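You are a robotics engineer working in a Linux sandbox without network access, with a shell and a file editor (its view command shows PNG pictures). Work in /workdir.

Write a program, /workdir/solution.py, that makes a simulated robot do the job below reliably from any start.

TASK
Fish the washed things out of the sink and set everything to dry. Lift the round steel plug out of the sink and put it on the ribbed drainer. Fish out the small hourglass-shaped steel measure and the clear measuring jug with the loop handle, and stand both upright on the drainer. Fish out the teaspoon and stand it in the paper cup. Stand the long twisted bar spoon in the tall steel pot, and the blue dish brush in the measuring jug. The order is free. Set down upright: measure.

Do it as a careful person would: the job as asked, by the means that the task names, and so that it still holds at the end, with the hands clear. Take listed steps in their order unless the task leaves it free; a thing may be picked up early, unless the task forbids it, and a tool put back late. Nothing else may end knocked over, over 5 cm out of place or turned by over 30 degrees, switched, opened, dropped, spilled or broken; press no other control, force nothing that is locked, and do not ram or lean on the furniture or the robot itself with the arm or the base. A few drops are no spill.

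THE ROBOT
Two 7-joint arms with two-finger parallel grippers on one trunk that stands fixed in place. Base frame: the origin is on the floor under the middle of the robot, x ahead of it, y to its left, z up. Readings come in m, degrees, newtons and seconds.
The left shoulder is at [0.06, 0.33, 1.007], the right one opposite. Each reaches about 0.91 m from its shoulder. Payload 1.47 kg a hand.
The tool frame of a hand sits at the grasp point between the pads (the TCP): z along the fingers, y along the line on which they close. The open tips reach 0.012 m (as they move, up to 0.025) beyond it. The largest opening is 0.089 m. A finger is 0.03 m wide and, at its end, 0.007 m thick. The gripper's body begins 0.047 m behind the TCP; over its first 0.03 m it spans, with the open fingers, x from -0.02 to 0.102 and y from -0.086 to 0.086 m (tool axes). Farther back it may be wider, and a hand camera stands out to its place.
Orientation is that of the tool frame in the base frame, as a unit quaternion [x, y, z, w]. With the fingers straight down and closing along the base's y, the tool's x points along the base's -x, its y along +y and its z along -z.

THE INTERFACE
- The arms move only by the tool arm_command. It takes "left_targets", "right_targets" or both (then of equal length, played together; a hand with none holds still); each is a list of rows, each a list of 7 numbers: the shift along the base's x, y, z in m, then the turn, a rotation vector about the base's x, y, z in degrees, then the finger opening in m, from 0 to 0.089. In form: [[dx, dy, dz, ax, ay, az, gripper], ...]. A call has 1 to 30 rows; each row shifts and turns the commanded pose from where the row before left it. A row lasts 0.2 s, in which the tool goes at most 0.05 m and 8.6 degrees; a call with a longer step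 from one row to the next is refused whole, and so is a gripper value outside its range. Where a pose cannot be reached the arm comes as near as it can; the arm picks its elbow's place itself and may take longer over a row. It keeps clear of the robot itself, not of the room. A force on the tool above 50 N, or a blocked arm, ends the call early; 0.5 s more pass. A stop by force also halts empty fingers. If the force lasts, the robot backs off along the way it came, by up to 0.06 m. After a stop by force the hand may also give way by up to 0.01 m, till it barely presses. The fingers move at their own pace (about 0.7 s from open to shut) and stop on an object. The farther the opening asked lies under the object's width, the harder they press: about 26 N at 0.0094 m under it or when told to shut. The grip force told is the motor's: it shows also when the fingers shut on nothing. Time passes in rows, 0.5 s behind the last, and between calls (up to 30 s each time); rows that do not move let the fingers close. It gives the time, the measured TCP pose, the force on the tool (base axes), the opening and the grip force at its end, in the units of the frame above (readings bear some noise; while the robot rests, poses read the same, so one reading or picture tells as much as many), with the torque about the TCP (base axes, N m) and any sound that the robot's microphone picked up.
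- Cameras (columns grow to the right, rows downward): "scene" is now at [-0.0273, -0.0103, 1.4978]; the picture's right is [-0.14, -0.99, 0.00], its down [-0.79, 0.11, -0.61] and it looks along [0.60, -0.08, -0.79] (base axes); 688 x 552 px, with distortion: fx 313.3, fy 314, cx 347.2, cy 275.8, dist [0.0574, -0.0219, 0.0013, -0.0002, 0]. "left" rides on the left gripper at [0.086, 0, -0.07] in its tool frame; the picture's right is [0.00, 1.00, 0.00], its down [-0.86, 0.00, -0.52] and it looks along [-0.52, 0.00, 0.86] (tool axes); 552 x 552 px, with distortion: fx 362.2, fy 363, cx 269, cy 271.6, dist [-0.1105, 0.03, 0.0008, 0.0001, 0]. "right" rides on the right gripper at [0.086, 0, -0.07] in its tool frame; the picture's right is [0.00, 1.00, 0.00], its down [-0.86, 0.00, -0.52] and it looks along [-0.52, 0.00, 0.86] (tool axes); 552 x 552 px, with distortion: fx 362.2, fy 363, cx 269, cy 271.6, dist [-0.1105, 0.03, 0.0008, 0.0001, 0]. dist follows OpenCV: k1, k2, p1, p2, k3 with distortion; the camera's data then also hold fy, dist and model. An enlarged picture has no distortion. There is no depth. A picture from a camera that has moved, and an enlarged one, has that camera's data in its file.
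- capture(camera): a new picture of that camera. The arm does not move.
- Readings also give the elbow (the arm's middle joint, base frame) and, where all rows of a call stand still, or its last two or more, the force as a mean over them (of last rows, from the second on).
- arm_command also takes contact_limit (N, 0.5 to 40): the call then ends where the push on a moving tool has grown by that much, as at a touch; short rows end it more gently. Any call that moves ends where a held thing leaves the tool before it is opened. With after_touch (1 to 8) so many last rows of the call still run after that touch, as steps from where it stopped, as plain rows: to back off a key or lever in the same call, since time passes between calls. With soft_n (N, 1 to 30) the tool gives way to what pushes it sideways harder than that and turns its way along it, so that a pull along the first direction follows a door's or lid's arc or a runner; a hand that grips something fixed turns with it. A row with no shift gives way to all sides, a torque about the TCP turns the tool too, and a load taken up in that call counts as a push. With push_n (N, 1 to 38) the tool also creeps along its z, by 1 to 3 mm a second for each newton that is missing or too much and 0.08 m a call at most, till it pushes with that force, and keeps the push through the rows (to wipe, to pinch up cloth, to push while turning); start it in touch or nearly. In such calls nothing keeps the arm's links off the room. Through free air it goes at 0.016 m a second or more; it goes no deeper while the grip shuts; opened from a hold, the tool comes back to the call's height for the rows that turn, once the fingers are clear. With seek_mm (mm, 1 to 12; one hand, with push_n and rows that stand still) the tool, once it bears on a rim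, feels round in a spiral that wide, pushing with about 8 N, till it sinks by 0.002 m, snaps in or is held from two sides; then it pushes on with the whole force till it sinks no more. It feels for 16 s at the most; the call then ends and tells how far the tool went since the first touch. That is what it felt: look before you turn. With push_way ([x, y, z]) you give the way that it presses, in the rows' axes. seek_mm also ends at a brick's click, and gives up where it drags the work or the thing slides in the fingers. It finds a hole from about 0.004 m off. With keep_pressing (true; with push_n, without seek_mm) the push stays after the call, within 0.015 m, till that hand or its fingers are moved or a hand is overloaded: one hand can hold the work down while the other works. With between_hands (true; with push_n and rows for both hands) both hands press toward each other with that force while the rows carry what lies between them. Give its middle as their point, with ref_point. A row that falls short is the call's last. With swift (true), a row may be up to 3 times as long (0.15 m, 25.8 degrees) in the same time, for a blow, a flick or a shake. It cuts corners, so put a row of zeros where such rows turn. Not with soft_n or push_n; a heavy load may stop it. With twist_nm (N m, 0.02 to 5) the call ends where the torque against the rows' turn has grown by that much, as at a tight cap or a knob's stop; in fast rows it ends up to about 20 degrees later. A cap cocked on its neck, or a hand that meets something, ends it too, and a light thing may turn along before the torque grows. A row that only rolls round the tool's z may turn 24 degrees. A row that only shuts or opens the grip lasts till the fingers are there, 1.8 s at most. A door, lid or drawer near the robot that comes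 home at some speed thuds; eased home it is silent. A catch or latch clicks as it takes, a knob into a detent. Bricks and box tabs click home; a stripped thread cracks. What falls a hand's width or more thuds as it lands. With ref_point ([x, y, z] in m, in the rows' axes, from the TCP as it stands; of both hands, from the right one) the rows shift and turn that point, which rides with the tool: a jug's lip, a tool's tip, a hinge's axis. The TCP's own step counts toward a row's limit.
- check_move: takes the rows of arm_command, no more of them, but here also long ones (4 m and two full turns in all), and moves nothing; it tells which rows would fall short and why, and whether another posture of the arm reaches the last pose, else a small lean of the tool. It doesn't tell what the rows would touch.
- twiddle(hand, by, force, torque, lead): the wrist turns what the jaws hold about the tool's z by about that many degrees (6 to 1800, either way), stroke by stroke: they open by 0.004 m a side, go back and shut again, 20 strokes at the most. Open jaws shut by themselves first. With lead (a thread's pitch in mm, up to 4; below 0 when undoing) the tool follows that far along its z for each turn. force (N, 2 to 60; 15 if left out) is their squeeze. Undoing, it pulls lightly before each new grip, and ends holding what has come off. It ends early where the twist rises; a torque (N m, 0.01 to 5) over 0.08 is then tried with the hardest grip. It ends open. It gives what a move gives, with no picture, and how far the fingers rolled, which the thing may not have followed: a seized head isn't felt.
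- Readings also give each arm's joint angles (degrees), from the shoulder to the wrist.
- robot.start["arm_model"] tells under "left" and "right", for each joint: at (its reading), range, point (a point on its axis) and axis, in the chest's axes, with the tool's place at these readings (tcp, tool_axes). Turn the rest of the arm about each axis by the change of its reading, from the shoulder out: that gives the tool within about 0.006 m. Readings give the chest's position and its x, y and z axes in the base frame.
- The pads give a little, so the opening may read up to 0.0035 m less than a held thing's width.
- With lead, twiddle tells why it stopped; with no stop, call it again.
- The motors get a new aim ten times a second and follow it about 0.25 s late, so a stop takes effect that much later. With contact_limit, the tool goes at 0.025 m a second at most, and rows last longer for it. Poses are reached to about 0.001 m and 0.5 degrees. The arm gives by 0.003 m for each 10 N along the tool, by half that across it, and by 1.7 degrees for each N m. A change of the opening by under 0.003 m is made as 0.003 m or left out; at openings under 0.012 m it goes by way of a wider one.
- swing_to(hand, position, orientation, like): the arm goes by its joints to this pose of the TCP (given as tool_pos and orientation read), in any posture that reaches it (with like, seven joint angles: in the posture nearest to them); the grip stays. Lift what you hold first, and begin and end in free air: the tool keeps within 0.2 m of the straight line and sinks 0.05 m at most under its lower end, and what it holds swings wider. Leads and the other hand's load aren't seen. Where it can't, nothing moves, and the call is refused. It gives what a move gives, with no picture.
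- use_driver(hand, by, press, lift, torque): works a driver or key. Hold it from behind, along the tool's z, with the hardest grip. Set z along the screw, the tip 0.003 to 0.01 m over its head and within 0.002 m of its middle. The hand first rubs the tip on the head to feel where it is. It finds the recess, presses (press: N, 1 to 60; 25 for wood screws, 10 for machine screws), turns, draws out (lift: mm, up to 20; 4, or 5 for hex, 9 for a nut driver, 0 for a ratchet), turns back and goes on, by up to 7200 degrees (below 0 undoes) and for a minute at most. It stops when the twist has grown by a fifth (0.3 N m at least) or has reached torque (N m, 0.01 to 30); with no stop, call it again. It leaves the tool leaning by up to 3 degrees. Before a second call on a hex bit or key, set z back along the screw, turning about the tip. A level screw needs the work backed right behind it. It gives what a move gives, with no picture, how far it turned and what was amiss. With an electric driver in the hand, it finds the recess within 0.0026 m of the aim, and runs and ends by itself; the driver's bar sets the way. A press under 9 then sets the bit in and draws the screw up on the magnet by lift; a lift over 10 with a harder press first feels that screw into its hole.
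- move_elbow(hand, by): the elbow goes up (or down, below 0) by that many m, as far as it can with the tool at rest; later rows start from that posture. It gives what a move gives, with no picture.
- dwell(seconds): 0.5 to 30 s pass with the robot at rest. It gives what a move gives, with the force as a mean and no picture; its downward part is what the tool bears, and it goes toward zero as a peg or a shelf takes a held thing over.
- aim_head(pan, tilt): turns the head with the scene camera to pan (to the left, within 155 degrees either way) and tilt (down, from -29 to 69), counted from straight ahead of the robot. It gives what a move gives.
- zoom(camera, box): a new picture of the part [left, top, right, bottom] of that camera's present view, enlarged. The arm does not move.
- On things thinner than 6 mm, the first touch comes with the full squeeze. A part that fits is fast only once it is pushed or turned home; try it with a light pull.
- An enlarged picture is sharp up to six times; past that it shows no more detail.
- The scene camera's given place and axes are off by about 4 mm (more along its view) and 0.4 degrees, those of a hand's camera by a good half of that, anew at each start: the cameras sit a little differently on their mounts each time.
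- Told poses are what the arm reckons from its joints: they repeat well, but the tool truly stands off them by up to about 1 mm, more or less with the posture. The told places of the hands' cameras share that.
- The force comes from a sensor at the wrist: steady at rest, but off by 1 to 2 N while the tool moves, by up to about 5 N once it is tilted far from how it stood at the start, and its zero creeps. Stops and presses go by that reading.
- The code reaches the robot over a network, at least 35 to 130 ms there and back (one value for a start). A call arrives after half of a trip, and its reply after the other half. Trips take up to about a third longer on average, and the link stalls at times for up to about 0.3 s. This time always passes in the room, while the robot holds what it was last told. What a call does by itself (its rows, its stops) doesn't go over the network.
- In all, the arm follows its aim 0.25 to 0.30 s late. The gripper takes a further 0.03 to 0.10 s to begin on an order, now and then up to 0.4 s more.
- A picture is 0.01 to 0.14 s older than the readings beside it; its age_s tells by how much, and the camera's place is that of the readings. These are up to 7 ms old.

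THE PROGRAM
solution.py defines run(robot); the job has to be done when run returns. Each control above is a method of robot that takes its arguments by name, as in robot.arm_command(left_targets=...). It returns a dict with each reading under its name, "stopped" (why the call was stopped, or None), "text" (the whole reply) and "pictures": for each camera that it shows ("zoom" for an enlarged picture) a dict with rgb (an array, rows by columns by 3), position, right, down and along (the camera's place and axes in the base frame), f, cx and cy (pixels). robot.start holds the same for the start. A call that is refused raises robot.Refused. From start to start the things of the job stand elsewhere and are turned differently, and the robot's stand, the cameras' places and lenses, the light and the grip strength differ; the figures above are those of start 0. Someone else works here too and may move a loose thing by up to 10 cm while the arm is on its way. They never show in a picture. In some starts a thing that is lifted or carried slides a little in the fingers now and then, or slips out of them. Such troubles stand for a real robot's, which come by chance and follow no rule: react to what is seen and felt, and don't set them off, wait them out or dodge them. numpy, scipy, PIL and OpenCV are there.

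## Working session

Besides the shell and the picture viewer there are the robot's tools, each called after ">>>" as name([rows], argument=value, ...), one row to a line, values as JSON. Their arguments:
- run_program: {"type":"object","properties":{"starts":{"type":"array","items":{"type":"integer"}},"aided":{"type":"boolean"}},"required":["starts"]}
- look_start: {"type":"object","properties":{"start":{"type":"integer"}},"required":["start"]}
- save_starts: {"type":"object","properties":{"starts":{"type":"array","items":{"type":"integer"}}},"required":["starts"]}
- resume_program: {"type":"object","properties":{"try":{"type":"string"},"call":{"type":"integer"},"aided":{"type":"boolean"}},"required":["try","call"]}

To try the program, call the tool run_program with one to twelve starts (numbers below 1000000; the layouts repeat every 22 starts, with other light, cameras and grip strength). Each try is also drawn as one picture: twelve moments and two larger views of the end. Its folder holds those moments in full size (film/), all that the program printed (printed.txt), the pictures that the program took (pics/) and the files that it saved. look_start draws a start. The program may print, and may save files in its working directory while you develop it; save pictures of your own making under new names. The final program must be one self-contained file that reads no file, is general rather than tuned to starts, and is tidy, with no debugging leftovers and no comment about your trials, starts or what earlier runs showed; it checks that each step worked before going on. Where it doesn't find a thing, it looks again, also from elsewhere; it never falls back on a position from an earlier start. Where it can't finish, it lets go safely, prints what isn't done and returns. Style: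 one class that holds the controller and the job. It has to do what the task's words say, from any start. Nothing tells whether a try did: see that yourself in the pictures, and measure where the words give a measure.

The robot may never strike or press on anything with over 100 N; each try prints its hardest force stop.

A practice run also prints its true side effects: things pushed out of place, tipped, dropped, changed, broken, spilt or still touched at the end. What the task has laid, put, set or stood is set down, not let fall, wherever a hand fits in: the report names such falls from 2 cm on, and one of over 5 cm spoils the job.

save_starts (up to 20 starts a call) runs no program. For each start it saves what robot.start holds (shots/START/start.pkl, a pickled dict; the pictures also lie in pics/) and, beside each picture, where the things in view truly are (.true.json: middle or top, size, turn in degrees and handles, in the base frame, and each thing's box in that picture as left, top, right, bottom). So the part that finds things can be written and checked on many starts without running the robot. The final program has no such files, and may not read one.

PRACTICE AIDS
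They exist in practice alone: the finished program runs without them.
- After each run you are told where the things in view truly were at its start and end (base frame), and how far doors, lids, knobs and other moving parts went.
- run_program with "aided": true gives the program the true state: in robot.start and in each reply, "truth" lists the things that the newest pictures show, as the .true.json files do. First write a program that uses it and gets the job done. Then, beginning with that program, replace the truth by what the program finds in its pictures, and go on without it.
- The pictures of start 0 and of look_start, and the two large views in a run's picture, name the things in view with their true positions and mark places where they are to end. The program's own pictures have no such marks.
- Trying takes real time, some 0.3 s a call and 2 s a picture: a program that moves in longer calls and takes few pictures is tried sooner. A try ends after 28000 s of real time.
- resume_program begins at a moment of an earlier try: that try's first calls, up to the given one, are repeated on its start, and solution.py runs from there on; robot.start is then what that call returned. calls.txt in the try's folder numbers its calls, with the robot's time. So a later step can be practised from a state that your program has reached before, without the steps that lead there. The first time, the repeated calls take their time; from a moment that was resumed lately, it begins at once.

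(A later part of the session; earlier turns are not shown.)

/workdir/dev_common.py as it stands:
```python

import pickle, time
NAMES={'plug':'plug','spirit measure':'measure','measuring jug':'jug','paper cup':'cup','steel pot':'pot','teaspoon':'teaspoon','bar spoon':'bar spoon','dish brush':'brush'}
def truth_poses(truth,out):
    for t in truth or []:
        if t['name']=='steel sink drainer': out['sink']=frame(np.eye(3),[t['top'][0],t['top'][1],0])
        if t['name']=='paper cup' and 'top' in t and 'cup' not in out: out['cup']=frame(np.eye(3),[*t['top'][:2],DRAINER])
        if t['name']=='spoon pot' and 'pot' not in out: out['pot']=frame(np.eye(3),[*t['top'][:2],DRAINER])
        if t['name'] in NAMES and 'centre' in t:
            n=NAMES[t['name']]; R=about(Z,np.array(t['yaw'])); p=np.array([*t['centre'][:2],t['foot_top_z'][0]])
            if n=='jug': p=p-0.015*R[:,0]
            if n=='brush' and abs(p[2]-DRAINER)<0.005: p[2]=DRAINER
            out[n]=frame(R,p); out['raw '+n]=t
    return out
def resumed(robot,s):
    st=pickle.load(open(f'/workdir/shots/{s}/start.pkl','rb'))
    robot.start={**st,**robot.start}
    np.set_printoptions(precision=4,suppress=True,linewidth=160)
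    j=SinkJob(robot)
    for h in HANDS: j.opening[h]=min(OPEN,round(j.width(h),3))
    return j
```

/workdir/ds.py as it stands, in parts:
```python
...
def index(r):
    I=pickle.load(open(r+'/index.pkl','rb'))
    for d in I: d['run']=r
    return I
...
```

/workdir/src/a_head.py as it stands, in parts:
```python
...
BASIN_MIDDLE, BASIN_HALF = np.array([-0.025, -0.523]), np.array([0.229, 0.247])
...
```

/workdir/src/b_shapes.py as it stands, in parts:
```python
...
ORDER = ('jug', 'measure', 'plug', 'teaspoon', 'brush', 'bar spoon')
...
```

```bash
cd /workdir; cat ds.py; echo ------; cat jugtest.py; echo ------; cat fallen.py; echo -----; cat off_plan.py; echo ----; cat drop.py; ls runs
```

```text
import sys,json,pickle,time,glob,os
os.environ['OMP_NUM_THREADS']='1'; os.environ['OPENBLAS_NUM_THREADS']='1'
exec(''.join(open(f).read() for f in sorted(glob.glob('/workdir/src/[a-j]_*.py')))+open('/workdir/dev_common.py').read())
cv2.setNumThreads(1)
np.set_printoptions(precision=3,suppress=True,linewidth=170)
class Fake:
    class Refused(Exception): pass
    def __init__(s,st): s.start=st
def runs(): return sorted(os.path.dirname(f) for f in glob.glob('/workdir/runs/01[0-4]*/index.pkl'))
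def index(r):
    I=pickle.load(open(r+'/index.pkl','rb'))
    for d in I: d['run']=r
    return I
def pic(d,und=True):
    p=dict(d['pic']); p['rgb']=cv2.imread(f"{d['run']}/d{d['n']:03d}.png")[...,::-1].copy()
    if und and p.get('dist') is not None:
        K=np.array([[p['f'],0,p['cx']],[0,p['fy'],p['cy']],[0,0,1]]); K2=K.copy(); K2[0,0]=K2[1,1]=p['f']*(0.97 if p['dist'][0]<0 else 1.03)
        m=cv2.initUndistortRectifyMap(K,np.array(p['dist']),None,K2,p['rgb'].shape[1::-1],cv2.CV_32FC1)
        p['rgb']=cv2.remap(p['rgb'],*m,cv2.INTER_CUBIC,borderMode=cv2.BORDER_REPLICATE); p['f']=K2[0,0]; del p['dist'],p['fy']
    return p
def show(im,f='v/a.png'): cv2.imwrite('/workdir/'+f,np.clip(im[...,::-1] if im.ndim==3 else im,0,255).astype(np.uint8))
def start_of(r):
    s=int(r.split('start')[-1]); f=r+'/start.pkl'
    return pickle.load(open(f if os.path.exists(f) else f'/workdir/shots/{s if s<26 else s%22}/start.pkl','rb'))
def newjob(r): return SinkJob(Fake(start_of(r)))
def view(j,d,level):
    j.state={**j.state,**d['state']}; v=j.as_view(pic(d),d['cam'],level); v.d=d; return v
def pts(v,E,P):
    p=carry(P,E[:,:3]); t=E[:,3:6]@P[:3,:3].T; s=unit(p-v.pose[:3,3]); fa=(t*s).sum(1,keepdims=True); sq=np.sqrt(np.maximum(1-fa**2,1e-4))
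    k=np.clip(E[:,7:8]*fa/sq,-1,1); o=(np.cross(t,s)*np.sign(E[:,6:7])*np.sqrt(1-k*k)+(s-t*fa)*k)/sq; p=p+o*np.abs(E[:,6:7]); t=t+o*E[:,7:8]
    return project(v,p-0.001*t),project(v,p+0.001*t)
def overlay(v,items,size=440,crop=True,pad=1.15):
    A=[pts(v,np.vstack(E) if isinstance(E,list) else E,P) for E,P in items]; a=np.vstack([x[0] for x in A]); b=np.vstack([x[1] for x in A])
    lo,hi=a.min(0),a.max(0); m=(lo+hi)/2; h=(hi-lo).max()/2*pad+4
    if not crop: m=np.array(v.rgb.shape[1::-1])/2; h=m.max()
    s=size/2/h; im=cv2.warpAffine((v.rgb*(0.7+0.3*v.seen[...,None])).astype(np.uint8),np.array([[s,0,size/2-s*m[0]],[0,s,size/2-s*m[1]]]),(size,size),flags=cv2.INTER_CUBIC)
    for k,(a,b) in enumerate(A):
      for x,y in zip((a-m)*s+size/2,(b-m)*s+size/2):
        if np.abs(x).max()<5000: cv2.line(im,tuple((x*16).astype(int).tolist()),tuple((y*16).astype(int).tolist()),((0,255,0),(255,0,255))[k%2 if len(A)==2 else 0],1,cv2.LINE_AA,4)
    return im
def sheet(ims,cols,f='v/a.png'):
    ims=ims+[ims[0]*0]*(-len(ims)%cols); show(np.vstack([np.hstack(ims[k:k+cols]) for k in range(0,len(ims),cols)]),f)
def label(im,t): cv2.putText(im,t,(3,14),0,0.45,(255,255,0),1); return im
def restore(r):
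    I=index(r); j=newjob(r); return I,j
def dview(j,d,level=DRAINER):
    j.sink,j.things,j.unsure,j.mounts,j.head,j.load=d['sink'],dict(d['things']),set(d['unsure']),d['mounts'],d['head'],dict(d['load']); return view(j,d,level)
def crop(v,pts,size=300):
    uv=project(v,pts); lo,hi=uv.min(0),uv.max(0); m=(lo+hi)/2; h=(hi-lo).max()/2*1.1+4; s=size/2/h
    return cv2.warpAffine(v.rgb,np.array([[s,0,size/2-s*m[0]],[0,s,size/2-s*m[1]]]),(size,size),flags=cv2.INTER_CUBIC)
------
from ds import *
import ds
CEN={'jug':[0.015,0,0.0725],'measure':[0,0,0.044],'plug':[0,0,0.0135],'teaspoon':[0,0,0.007],'bar spoon':[0,0,0.0035],'brush':[0,0,0.0195],'cup':[0,0,0.056],'pot':[0,0,0.065]}
def groups(I,level):
    """survey groups: a scene zoom followed by hand views"""
    out=[]
    for k,d in enumerate(I):
        if d['cam']=='scene' and d['things'] and (d['tag']=='search' or d['tag'].startswith('final')):
            g=[d]
            for e in I[k+1:k+3]:
                if e['cam']=='scene' or e['tag']!=d['tag']: break
                g.append(e)
            p=d['pic']; mid=np.array(p['position'])+np.array(p['along'])*1.0
            # level by where the middle of the picture points
            ray=np.array(p['along'])+np.array(p['right'])*(344-p['cx'])/p['f']+np.array(p['down'])*(276-p['cy'])/p['f']
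            hit=np.array(p['position'])+ray*(0.95-p['position'][2])/ray[2]
            lv=DRAINER if abs(hit[1]-d['sink'][1,3])<0.15 else FLOOR
            if lv==level and len(g)>=2: out.append(g)
    return out
------
exec(open('jugtest.py').read())
def cases(rs,rounds=1,first=False):
    for r in rs:
        I,j=restore('/workdir/runs/'+r)
        if first:
            k=next(k for k,d in enumerate(I) if d['things']); ref=I[k]
            J=[{**d,'things':ref['things'],'sink':ref['sink'],'mounts':ref['mounts'],'tag':'search','T':I[k-1]['T']} for d in I[1:k]]
        for lv in (FLOOR,DRAINER):
            Gs=groups(J,lv) if first else groups(I,lv)[-3:]
            if Gs: yield r,j,lv,[d for G in Gs[:rounds] for d in G],Gs[0][-1]['T']
def true_poses(j,V,T):
    out={}
    for n in SHAPES:
        t=T.get('raw '+n)
        if not t: continue
        if t['tilt']<25: out[n]=T[n].copy(); out[n][2,3]=j.ground(np.array(t['centre'])); continue
        if j.ground(np.array(t['centre']))!=V[0].level or len(RESTS[n])==1: continue
        R=np.concatenate([about(Z,np.arange(0,360,3.))@r[:3,:3] for r in RESTS[n][1:]]); R=R[np.abs(np.degrees(np.arccos(np.clip(R[:,2,2],-1,1)))-t['tilt'])<16]
        if not len(R): continue
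        P=frame(R,np.array(t['centre'])-R@CEN[n]); out[n]=P[likeness(V,looks(n,P[0]),P,0.003).argmax()]
    return out
def test(j,lv,D,T,names,plain=False):
    V=[]
    for d in D:
        d=dict(d); d['things']={} if plain else {n:T[n] for n in OPAQUE}; d['unsure']=set(); V.append(dview(j,d,lv))
    j.tries.clear(); out={}; TP=true_poses(j,V,T)
    for n in names:
        if 'raw '+n not in T: continue
        t0=time.time(); f=j.sightings(n,V,RESTS[n][:1 if plain else None]); t=T['raw '+n]
        e=[(s,norm(carry(P,np.array([CEN[n]]))[0]-t['centre']),abs(np.degrees(np.arccos(np.clip(P[2,2],-1,1)))-t['tilt']),P) for s,P in f]
        here=j.ground(np.array(t['centre']))==lv and not(n in HOLDER and 50<t['tilt']<120) and t['centre'][2]>lv
        ok=lambda x:x[1]<0.012 and (x[2]<32 or n=='bar spoon')
        good=[x for x in e if ok(x)]; bad=[x for x in e if x[1]>0.03 and not any(overlap(n,x[3],m,TP[m]) for m in TP if m!=n)]; near=[x for x in e if x[1]<=0.03 and not ok(x)]
        m=lambda L:max(L,key=lambda x:x[0]) if L else (0,0,0,None)
        out[n]=(here,t['tilt'],m(good),m(near),m(bad),time.time()-t0)
    return out
RS=['018_start%d'%s for s in range(44,53)]+['017_start25']
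def summary(rs,rounds,first,names):
    A={}; tt=[]
    for r,j,lv,D,T in cases(rs,rounds,first):
        o=test(j,lv,D,T,names,first); tt.append(sum(x[-1] for x in o.values()))
        for n,(here,tilt,g,nr,b,t) in o.items():
            if here: A.setdefault((n,'true '+('F' if tilt>25 else 'P')),[]).append('%.2f%s'%(g[0],'!' if nr[0]>g[0] else ''))
            if b[3] is not None: A.setdefault((n,'false '+'FD'[lv>0.8]),[]).append('%.2f%s'%(b[0],'f' if b[3][2,2]<0.5 else ''))
    for n in names:
        print(n.ljust(9),' | '.join(k[1]+' '+' '.join(x.lstrip('0') for x in (sorted(v)[:6] if k[1][0]=='t' else sorted(v)[::-1][:4]))+(' ~'+sorted(v)[len(v)//2] if len(v)>6 and k[1][0]=='t' else '') for k,v in sorted(A.items(),reverse=True) if k[0]==n))
    print('s/level %.1f'%np.mean(tt))
if __name__=='__main__':
    exec(sys.argv[1],ds.__dict__)
    if 'f' in sys.argv[2]: summary(RS,1,False,['jug','measure','plug','brush','teaspoon'])
    if '3' in sys.argv[2]: summary(RS,3,False,['jug','measure','plug','brush','teaspoon'])
    if 'p' in sys.argv[2]: summary(sorted(os.path.basename(os.path.dirname(f)) for f in glob.glob('runs/01[578]*/index.pkl')),1,True,list(SHAPES))
-----
import sys,json,pickle,time,glob,os
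os.environ['OMP_NUM_THREADS']='1'; os.environ['OPENBLAS_NUM_THREADS']='1'
exec(''.join(open(f).read() for f in sorted(glob.glob('src/[a-j]_*.py')))+open('dev_common.py').read())
np.set_printoptions(precision=3,suppress=True,linewidth=160)
class Fake:
    class Refused(Exception): pass
    def __init__(s,st): s.start=st
def truth(s):
    T={}
    for k in (s,s+22):
        for c in ('scene','left','right'):
            try: truth_poses(json.load(open(f'shots/{k}/pics/000_{c}.true.json'))['things'],T)
            except FileNotFoundError: pass
    for f in glob.glob(f'runs/01[0-4]_start{s}/index.pkl'):
        T={**[d for d in pickle.load(open(f,'rb')) if d['tag'].startswith('survey')][-1]['T'],**T}
    if 'sink' not in T: T['sink']=frame(np.eye(3),{8:(0.631,0.32,0),14:(0.631,0.32,0)}[s])
    return T
def setup(s):
    j=SinkJob(Fake(pickle.load(open(f'shots/{s}/start.pkl','rb')))); T=truth(s)
    j.sink=T['sink']; j.things={n:T[n] for n in SHAPES if n in T}; j.unsure=set()
    for h in HANDS: j.state[h+'_joint angles']=np.degrees(PARKED)
    return j
def whole(j):
    out=[]
    for k in range(12):
        names=[n for n in ORDER if n in j.things and not j.settled(n) and (n not in HOLDER or j.settled(HOLDER[n]))]
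        if not names: break
        t=time.time(); m=j.next_move(names); n=m.name
        if not np.isfinite(m.cost): out.append(f'FAIL {names}'); break
        if m.aim=='drag':
            out.append(f'{n[:4]}:{m.hand[0]} DRAG {m.cost:.1f} {m.places[:2]}'); j.things[n]=shifted(j.things[n],m.places); j.laid_aside[n]+=1; continue
        ps=j.puts(n,m.hand,m.grip,m.places)
        if not ps: out.append(f'{n} NOPUT'); continue
        p=ps[0]; W=j.things[n]@m.grip; tilt=np.degrees(np.arccos(np.clip(-W[2,2],-1,1))); tilt2=np.degrees(np.arccos(np.clip(-(p[3]@m.grip)[2,2],-1,1)))
        out.append(f"{n[:4]}:{m.hand[0]}{'' if m.aim=='end' else '*B' if p[3][2,3]<0.8 else '*D'} {m.cost:.1f}/{p[0]:.1f} t{tilt:.0f}>{tilt2:.0f} {time.time()-t:.0f}s")
        j.things[n]=p[3]
        if m.aim!='end': j.laid_aside[n]+=1
    return ' | '.join(out)
if __name__=='__main__':
    for s in map(int,sys.argv[1:]): print(s,whole(setup(s)),flush=True)
----
import traceback,sys
CEN={'jug':[0.015,0,0.0725],'measure':[0,0,0.044],'plug':[0,0,0.0135],'teaspoon':[0,0,0.007],'bar spoon':[0,0,0.0035],'brush':[0,0,0.0195],'cup':[0,0,0.056],'pot':[0,0,0.065]}
_follow=follow
def follow(views,name,believed,spread,random,pivot=None):
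    p,s=_follow(views,name,believed,spread,random,pivot)
    DEV.log(f'      follow {name} {"held" if pivot is not None else ""} n{len(views)} s {s:.2f} shift {displacement(name,p,believed)*1000:.1f} err {DEV.err(name,p)} was {DEV.err(name,believed)}'); return p,s
class Dev(SinkJob):
    def setup(self):
        global DEV; DEV=self
        self.T={}; self.last={}; self.when={}; self.n=0; self.index=[]; self.t0=time.time(); self.busy=None; self.phase=''; self.f=open('log.txt','w'); self.seq=[]
        pickle.dump(self.robot.start,open('start.pkl','wb')); self.note(self.robot.start)
    def log(self,*a): print(f"{self.state['time_s']:6.1f}",*a,file=self.f,flush=True)
    def say(self,*a): self.log(*a); print(f"{self.state['time_s']:.0f}s",*a)
    def err(self,n,P):
        t=self.last.get(n)
        if not t: return '-'
        return f"{np.round((carry(P,np.array([CEN[n]]))[0]-t['centre'])*1000).astype(int)}{'' if self.when[n]>=self.n-2 else '(old)'} tilt {np.degrees(np.arccos(np.clip(P[2,2],-1,1))):.0f}/{t['tilt']:.0f}"
    def note(self,r):
        N=truth_poses(r.get('truth'),{}); self.T.update(N)
        for k,t in N.items():
            if k.startswith('raw '):
                n=k[4:]; o=self.last.get(n); self.last[n]=t; self.when[n]=self.n
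                if o and n not in (self.busy,self.held()) and (norm(np.subtract(o['centre'],t['centre']))>0.006 or abs(o['tilt']-t['tilt'])>12):
                    self.say('!! MOVED',n,'in',self.phase,o['centre'],o['yaw'],o['tilt'],'->',t['centre'],t['yaw'],t['tilt'])
        return N
    def call(self,control,**a):
        r=super().call(control,**a)
        if control=='zoom':
            N=self.note(r); p=r['pictures']['zoom']; cv2.imwrite(f'd{self.n:03d}.png',p['rgb'][...,::-1])
            self.index.append(dict(n=self.n,tag=self.phase,cam=a['camera'],zoom=True,pic={k:v for k,v in p.items() if k!='rgb'},state={k:v for k,v in self.state.items() if k not in('pictures','text','truth','arm_model')},T=dict(self.T),seen=[k[4:] for k in N if k.startswith('raw ')],things=dict(self.things),load=dict(self.load),opening=dict(self.opening),unsure=set(self.unsure),sink=self.sink,head=self.head,mounts=dict(self.mounts)))
            self.log(f'    pic {self.n} {a["camera"]}'); self.n+=1; pickle.dump(self.index,open('index.pkl','wb'))
        elif r.get('stopped') or r.get('sound'): self.log('    stop',control,r.get('stopped'),r.get('sound'),[r[h+'_ft_force'] for h in HANDS])
        return r
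    def locate(self,views):
        u=set(self.unsure); super().locate(views)
        for n in u: self.log('   locate',n,'MISSING' if n in self.unsure else self.err(n,self.things[n]),'settled' if self.settled(n) else '', self.last.get(n) if n in self.unsure else '')
        if not self.unsure and not self.held(): self.busy=None
    def sightings(self,name,views):
        f=super().sightings(name,views); self.log('      sight',name,views[0].level,len(views),'%.2f'%max([s for s,_ in f]+[0])); return f
    def standing(self,name,views):
        s,p=super().standing(name,views); self.log(f'      standing {name} n{len(views)} s {s:.2f} err {self.err(name,p)}'); return s,p
    def search(self): self.phase='search'; self.log('== search',self.unsure); self.seq.append('S'); super().search()
    def next_move(self,names):
        t=time.time(); m=super().next_move(names); self.log('== plan',m.name,m.aim,m.hand,round(m.cost,1),'%.0fs'%(time.time()-t),'real',round(time.time()-self.t0)); self.seq.append(f'{m.name[:3]}:{m.aim[0]}{(m.hand or "-")[0]}'); return m
    def reach(self,move,opening):
        self.phase='reach '+move.name; self.busy=None; super().reach(move,opening); self.busy=move.name
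        self.log('   reached',np.round((self.tool(move.hand)-self.things[move.name]@move.grip)[:3,3]*1000,1),'tool tilt %.0f'%np.degrees(np.arccos(-self.tool(move.hand)[2,2])))
    def holds(self,hand,name): self.log('   width',name,self.width(hand),self.state[hand+'_grasp_force']); return super().holds(hand,name)
    def put(self,hand): self.phase='put '+self.held(); self.log('== put',self.held()); super().put(hand); self.busy=None
    def short_of(self,hand,goal):
        d=super().short_of(hand,goal)
        if sys._getframe(1).f_code.co_name!='glide' or d>0.003: self.log('   short',np.round((self.tool(hand)-goal)[:3,3]*1000,1),'w',self.width(hand))
        return d
    def swing(self,hand,goal):
        t=self.state['time_s']; super().swing(hand,goal); self.log(f"    swing {hand} {self.state['time_s']-t:.1f}s to",self.tool(hand)[:3,3].round(3))
    def inspect_load(self,hand,views):
        s=super().inspect_load(hand,views)
        if s>0.008: self.say('!! slid',self.held(),round(s*1000),self.err(self.held(),self.tool(hand)@self.load[hand][1]))
        return s
    def attempt(self,action,*a):
        try: return action(*a)
        except RuntimeError as e:
            self.say('!! setback',self.phase,':',str(e)[:150]); self.log('   tools',[self.tool(h)[:3,3].round(3) for h in HANDS],[self.width(h) for h in HANDS],self.state.get('sound')); return None

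def run(robot):
    np.set_printoptions(precision=3,suppress=True,linewidth=200)
    j=Dev(robot); j.setup(); R=np.random.default_rng(int(abs(robot.start['left_tool_pos'][0])*1e5))
    j.note=lambda r: (lambda N:(j.T.update(N),j.last.update({k[4:]:t for k,t in N.items() if k.startswith('raw ')}),j.when.update({k[4:]:j.n for k in N if k.startswith('raw ')}),N)[-1])(truth_poses(r.get('truth'),{}))
    j.find_sink(); j.search()
    for name in ('jug','measure','plug','brush','teaspoon'):
        try:
            if name not in j.things: continue
            level=FLOOR if R.random()<0.6 else DRAINER
            places=j.free_spots(name,frame(),level)+(np.zeros(1),True); places=(places[0],places[1],np.tile(0.06*Z,(len(places[0]),1)),True)
            grips,price=j.grips(name,j.things[name],True)
            opts=sorted([(c,h,b,i) for h in HANDS for c,b,i in j.picks(name,h,grips,price,APPROACH_OPENING[name])[:1]],key=lambda o:o[0])
            if not opts: continue
            c,h,b,i=opts[0]; m=Move(c,name,'stopover',h,b,np.linalg.inv(j.things[name])@grips[i],places)
            j.take(m)
            P=places[0][cheapest(places[1]+1.5*R.random(len(places[1])),200)]
            P=shifted(P@frame(turn(R.normal(0,0.4,(len(P),3)))),np.outer(R.uniform(0.1,0.3,len(P)),Z))
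            q,ix=j.postures(h,P@np.linalg.inv(j.load[h][1]))
            k=cheapest(j.strain(q)*0.3+j.tightness(j.clearance(h,q,None,j.load[h])-0.02)+R.random(len(q)),1)[0]
            j.swing(h,q[k]); j.set_fingers(h,OPEN); j.load[h]=None; j.call('dwell',seconds=2)
            j.phase='dropped '+name; j.glance(h,P[ix[k]][:3,3]); t=j.last[name]
            j.say('dropped',name,'from %.2f'%(P[ix[k]][2,3]-level),t['centre'],'yaw',t['yaw'],'tilt',t['tilt'],j.state.get('sound'))
            j.things[name]=frame(about(Z,np.array(t['yaw'])),(*t['centre'][:2],j.ground(np.array(t['centre']))))
        except (RuntimeError,IndexError) as e:
            j.say('failed',name,e); j.attempt(j.recover)
            for h in HANDS:
                if j.load[h]: j.set_fingers(h,OPEN); j.load[h]=None
            j.unsure=set()
    j.phase='final'
    for ways,level in product(SURVEY_WAYS,(FLOOR,DRAINER)):
        j.phase='final %s'%level; j.survey(level,ways)
    for n in ORDER: t=j.last[n]; j.say(n,t['centre'],t['yaw'],t['tilt'])
003_start2
004_start2
005_start2
006_start1
007_start2
008_start2
009_start2
010_start2
011_start11
011_start13
011_start18
011_start3
011_start7
011_start8
012_start3
013_start18
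014_start0
014_start1
014_start10
014_start12
014_start14
014_start15
014_start16
014_start17
014_start4
014_start5
014_start6
014_start9
015_start19
015_start20
015_start21
016_start19
017_start23
017_start25
017_start27
017_start29
017_start39
017_start40
018_start44
018_start45
018_start46
018_start47
018_start48
018_start49
018_start50
018_start51
018_start52
```

```bash
cd /workdir; ls runs/017_start25 | grep -v '^d[0-9]*.png'; for r in 015_start19 015_start20 015_start21 017_start23 017_start25 017_start27 017_start29 017_start39 017_start40; do echo "== $r"; grep -h "left the tool\|no longer\|slid" runs/$r/log.txt | cut -c1-170; done
cat > /tmp/t.py <<'E'
exec(open('/workdir/jugtest.py').read())
for s in list(range(44,53)):
    I=index('/workdir/runs/018_start%d'%s); d=I[-1]; T=d['T']; o=[]
    for n in ORDER:
        t=T['raw '+n]; c=np.array(t['centre'])-d['sink'][:3,3]
        if n!='bar spoon': o.append(f"{n[:4]} {np.round((c[:2]-(BASIN_MIDDLE if c[2]<0.85 else 0))*100).astype(int)}{'B' if c[2]<0.85 else 'D'} y{t['yaw']:.0f} t{t['tilt']:.0f}")
    print(s,' | '.join(o))
E
python /tmp/t.py
```

```text
calls.txt
film
film.png
index.pkl
log.txt
pics
printed.txt
solution.py
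start.pkl
== 015_start19
== 015_start20
  63.4 !! slid jug 9 [1 1 1] tilt 0/0
 542.2     stop arm_command stopped in row 6 (left hand): the held thing left the tool; the commanded pose is now the measured one None [[-0.2, 1.0, 0.1], [-0.6, 0.0, 0.1
 542.2 !! setback reach bar spoon : the left arm stopped: stopped in row 6 (left hand): the held thing left the tool; the commanded pose is now the measured one
 590.2 !! slid bar spoon 10 [ 0 -2  2] tilt 70/70
== 015_start21
== 017_start23
 135.4 !! slid brush 10 [0 1 1] tilt 114/116
 193.8 !! slid plug 53 [31  0 17] tilt 87/0
== 017_start25
  56.9 !! slid jug 12 [-1  1  2] tilt 5/5
  99.5 !! setback put measure : the left arm stopped: stopped (left hand): the held thing left the tool; the commanded pose is now the measured one
 179.0 !! setback put plug : the left arm stopped: stopped (left hand): the held thing left the tool; the commanded pose is now the measured one
 273.1 !! slid brush 10 [4 1 0] tilt 68/70
 342.0 !! slid bar spoon 21 [0 1 4] tilt 80/82
 440.5     stop arm_command stopped in row 6 (left hand): the held thing left the tool; the commanded pose is now the measured one None [[0.1, -0.3, 0.1], [-0.3, 0.1, -0.
 440.5 !! setback reach teaspoon : the left arm stopped: stopped in row 6 (left hand): the held thing left the tool; the commanded pose is now the measured one
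 529.5     stop arm_command stopped in row 9 (left hand): the held thing left the tool; the commanded pose is now the measured one None [[0.6, -0.1, 0.3], [-0.1, 0.3, -0.
 529.5 !! setback put teaspoon : the left arm stopped: stopped in row 9 (left hand): the held thing left the tool; the commanded pose is now the measured one
== 017_start27
 319.3 !! setback put teaspoon : the right arm stopped: stopped (right hand): the held thing left the tool; the commanded pose is now the measured one
== 017_start29
 100.4 !! slid teaspoon 10 [-3 -1  3] tilt 67/69
== 017_start39
 420.4 !! slid teaspoon 22 [ 7  2 13] tilt 75/99
 441.2 !! slid teaspoon 35 [-2  0 -1] tilt 22/90
== 017_start40
 356.7     stop arm_command stopped in row 6 (right hand): the held thing left the tool; the commanded pose is now the measured one None [[-0.2, -0.1, 0.1], [0.2, -0.4, 0
 356.7 !! setback reach teaspoon : the right arm stopped: stopped in row 6 (right hand): the held thing left the tool; the commanded pose is now the measured one
44 jug [-14   0]B y12 t86 | meas [-14  -6]D y-15 t88 | plug [7 1]D y8 t0 | teas [-24  24]D y-33 t3 | brus [12 13]D y163 t168
45 jug [-2  0]B y10 t86 | meas [  9 -23]B y96 t88 | plug [3 0]B y90 t0 | teas [18  4]B y-100 t0 | brus [-2 18]B y171 t142
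46 jug [-12 -11]B y-49 t0 | meas [-16  19]B y96 t88 | plug [3 1]B y-94 t0 | teas [-13   9]B y113 t13 | brus [16 -4]B y-75 t0
47 jug [ -9 -17]D y-150 t86 | meas [-10  33]D y-87 t180 | plug [-10 -10]B y-30 t0 | teas [10 -6]B y-82 t13 | brus [-12  10]B y-35 t168
48 jug [16  9]D y-75 t86 | meas [-11 -10]B y-83 t88 | plug [-13 -11]D y-72 t0 | teas [ 7 -2]D y42 t18 | brus [-5 17]D y-20 t4
49 jug [ 7 14]B y-165 t86 | meas [-2 20]B y41 t88 | plug [11 -6]B y144 t0 | teas [-6 16]B y-116 t18 | brus [13 11]D y-28 t4
50 jug [-8 -4]B y8 t0 | meas [-38  37]B y108 t88 | plug [3 0]B y90 t0 | teas [4 7]B y-175 t5 | brus [ 0 13]B y-15 t138
51 jug [-8 -2]D y-67 t0 | meas [12 -7]B y-44 t0 | plug [ 5 16]B y156 t0 | teas [-11  -7]B y-136 t18 | brus [ 7 13]D y100 t2
52 jug [ 9 -5]B y73 t86 | meas [ -4 -20]B y-43 t88 | plug [5 1]B y20 t0 | teas [-17 -15]B y39 t13 | brus [ 5 10]B y-4 t2
```

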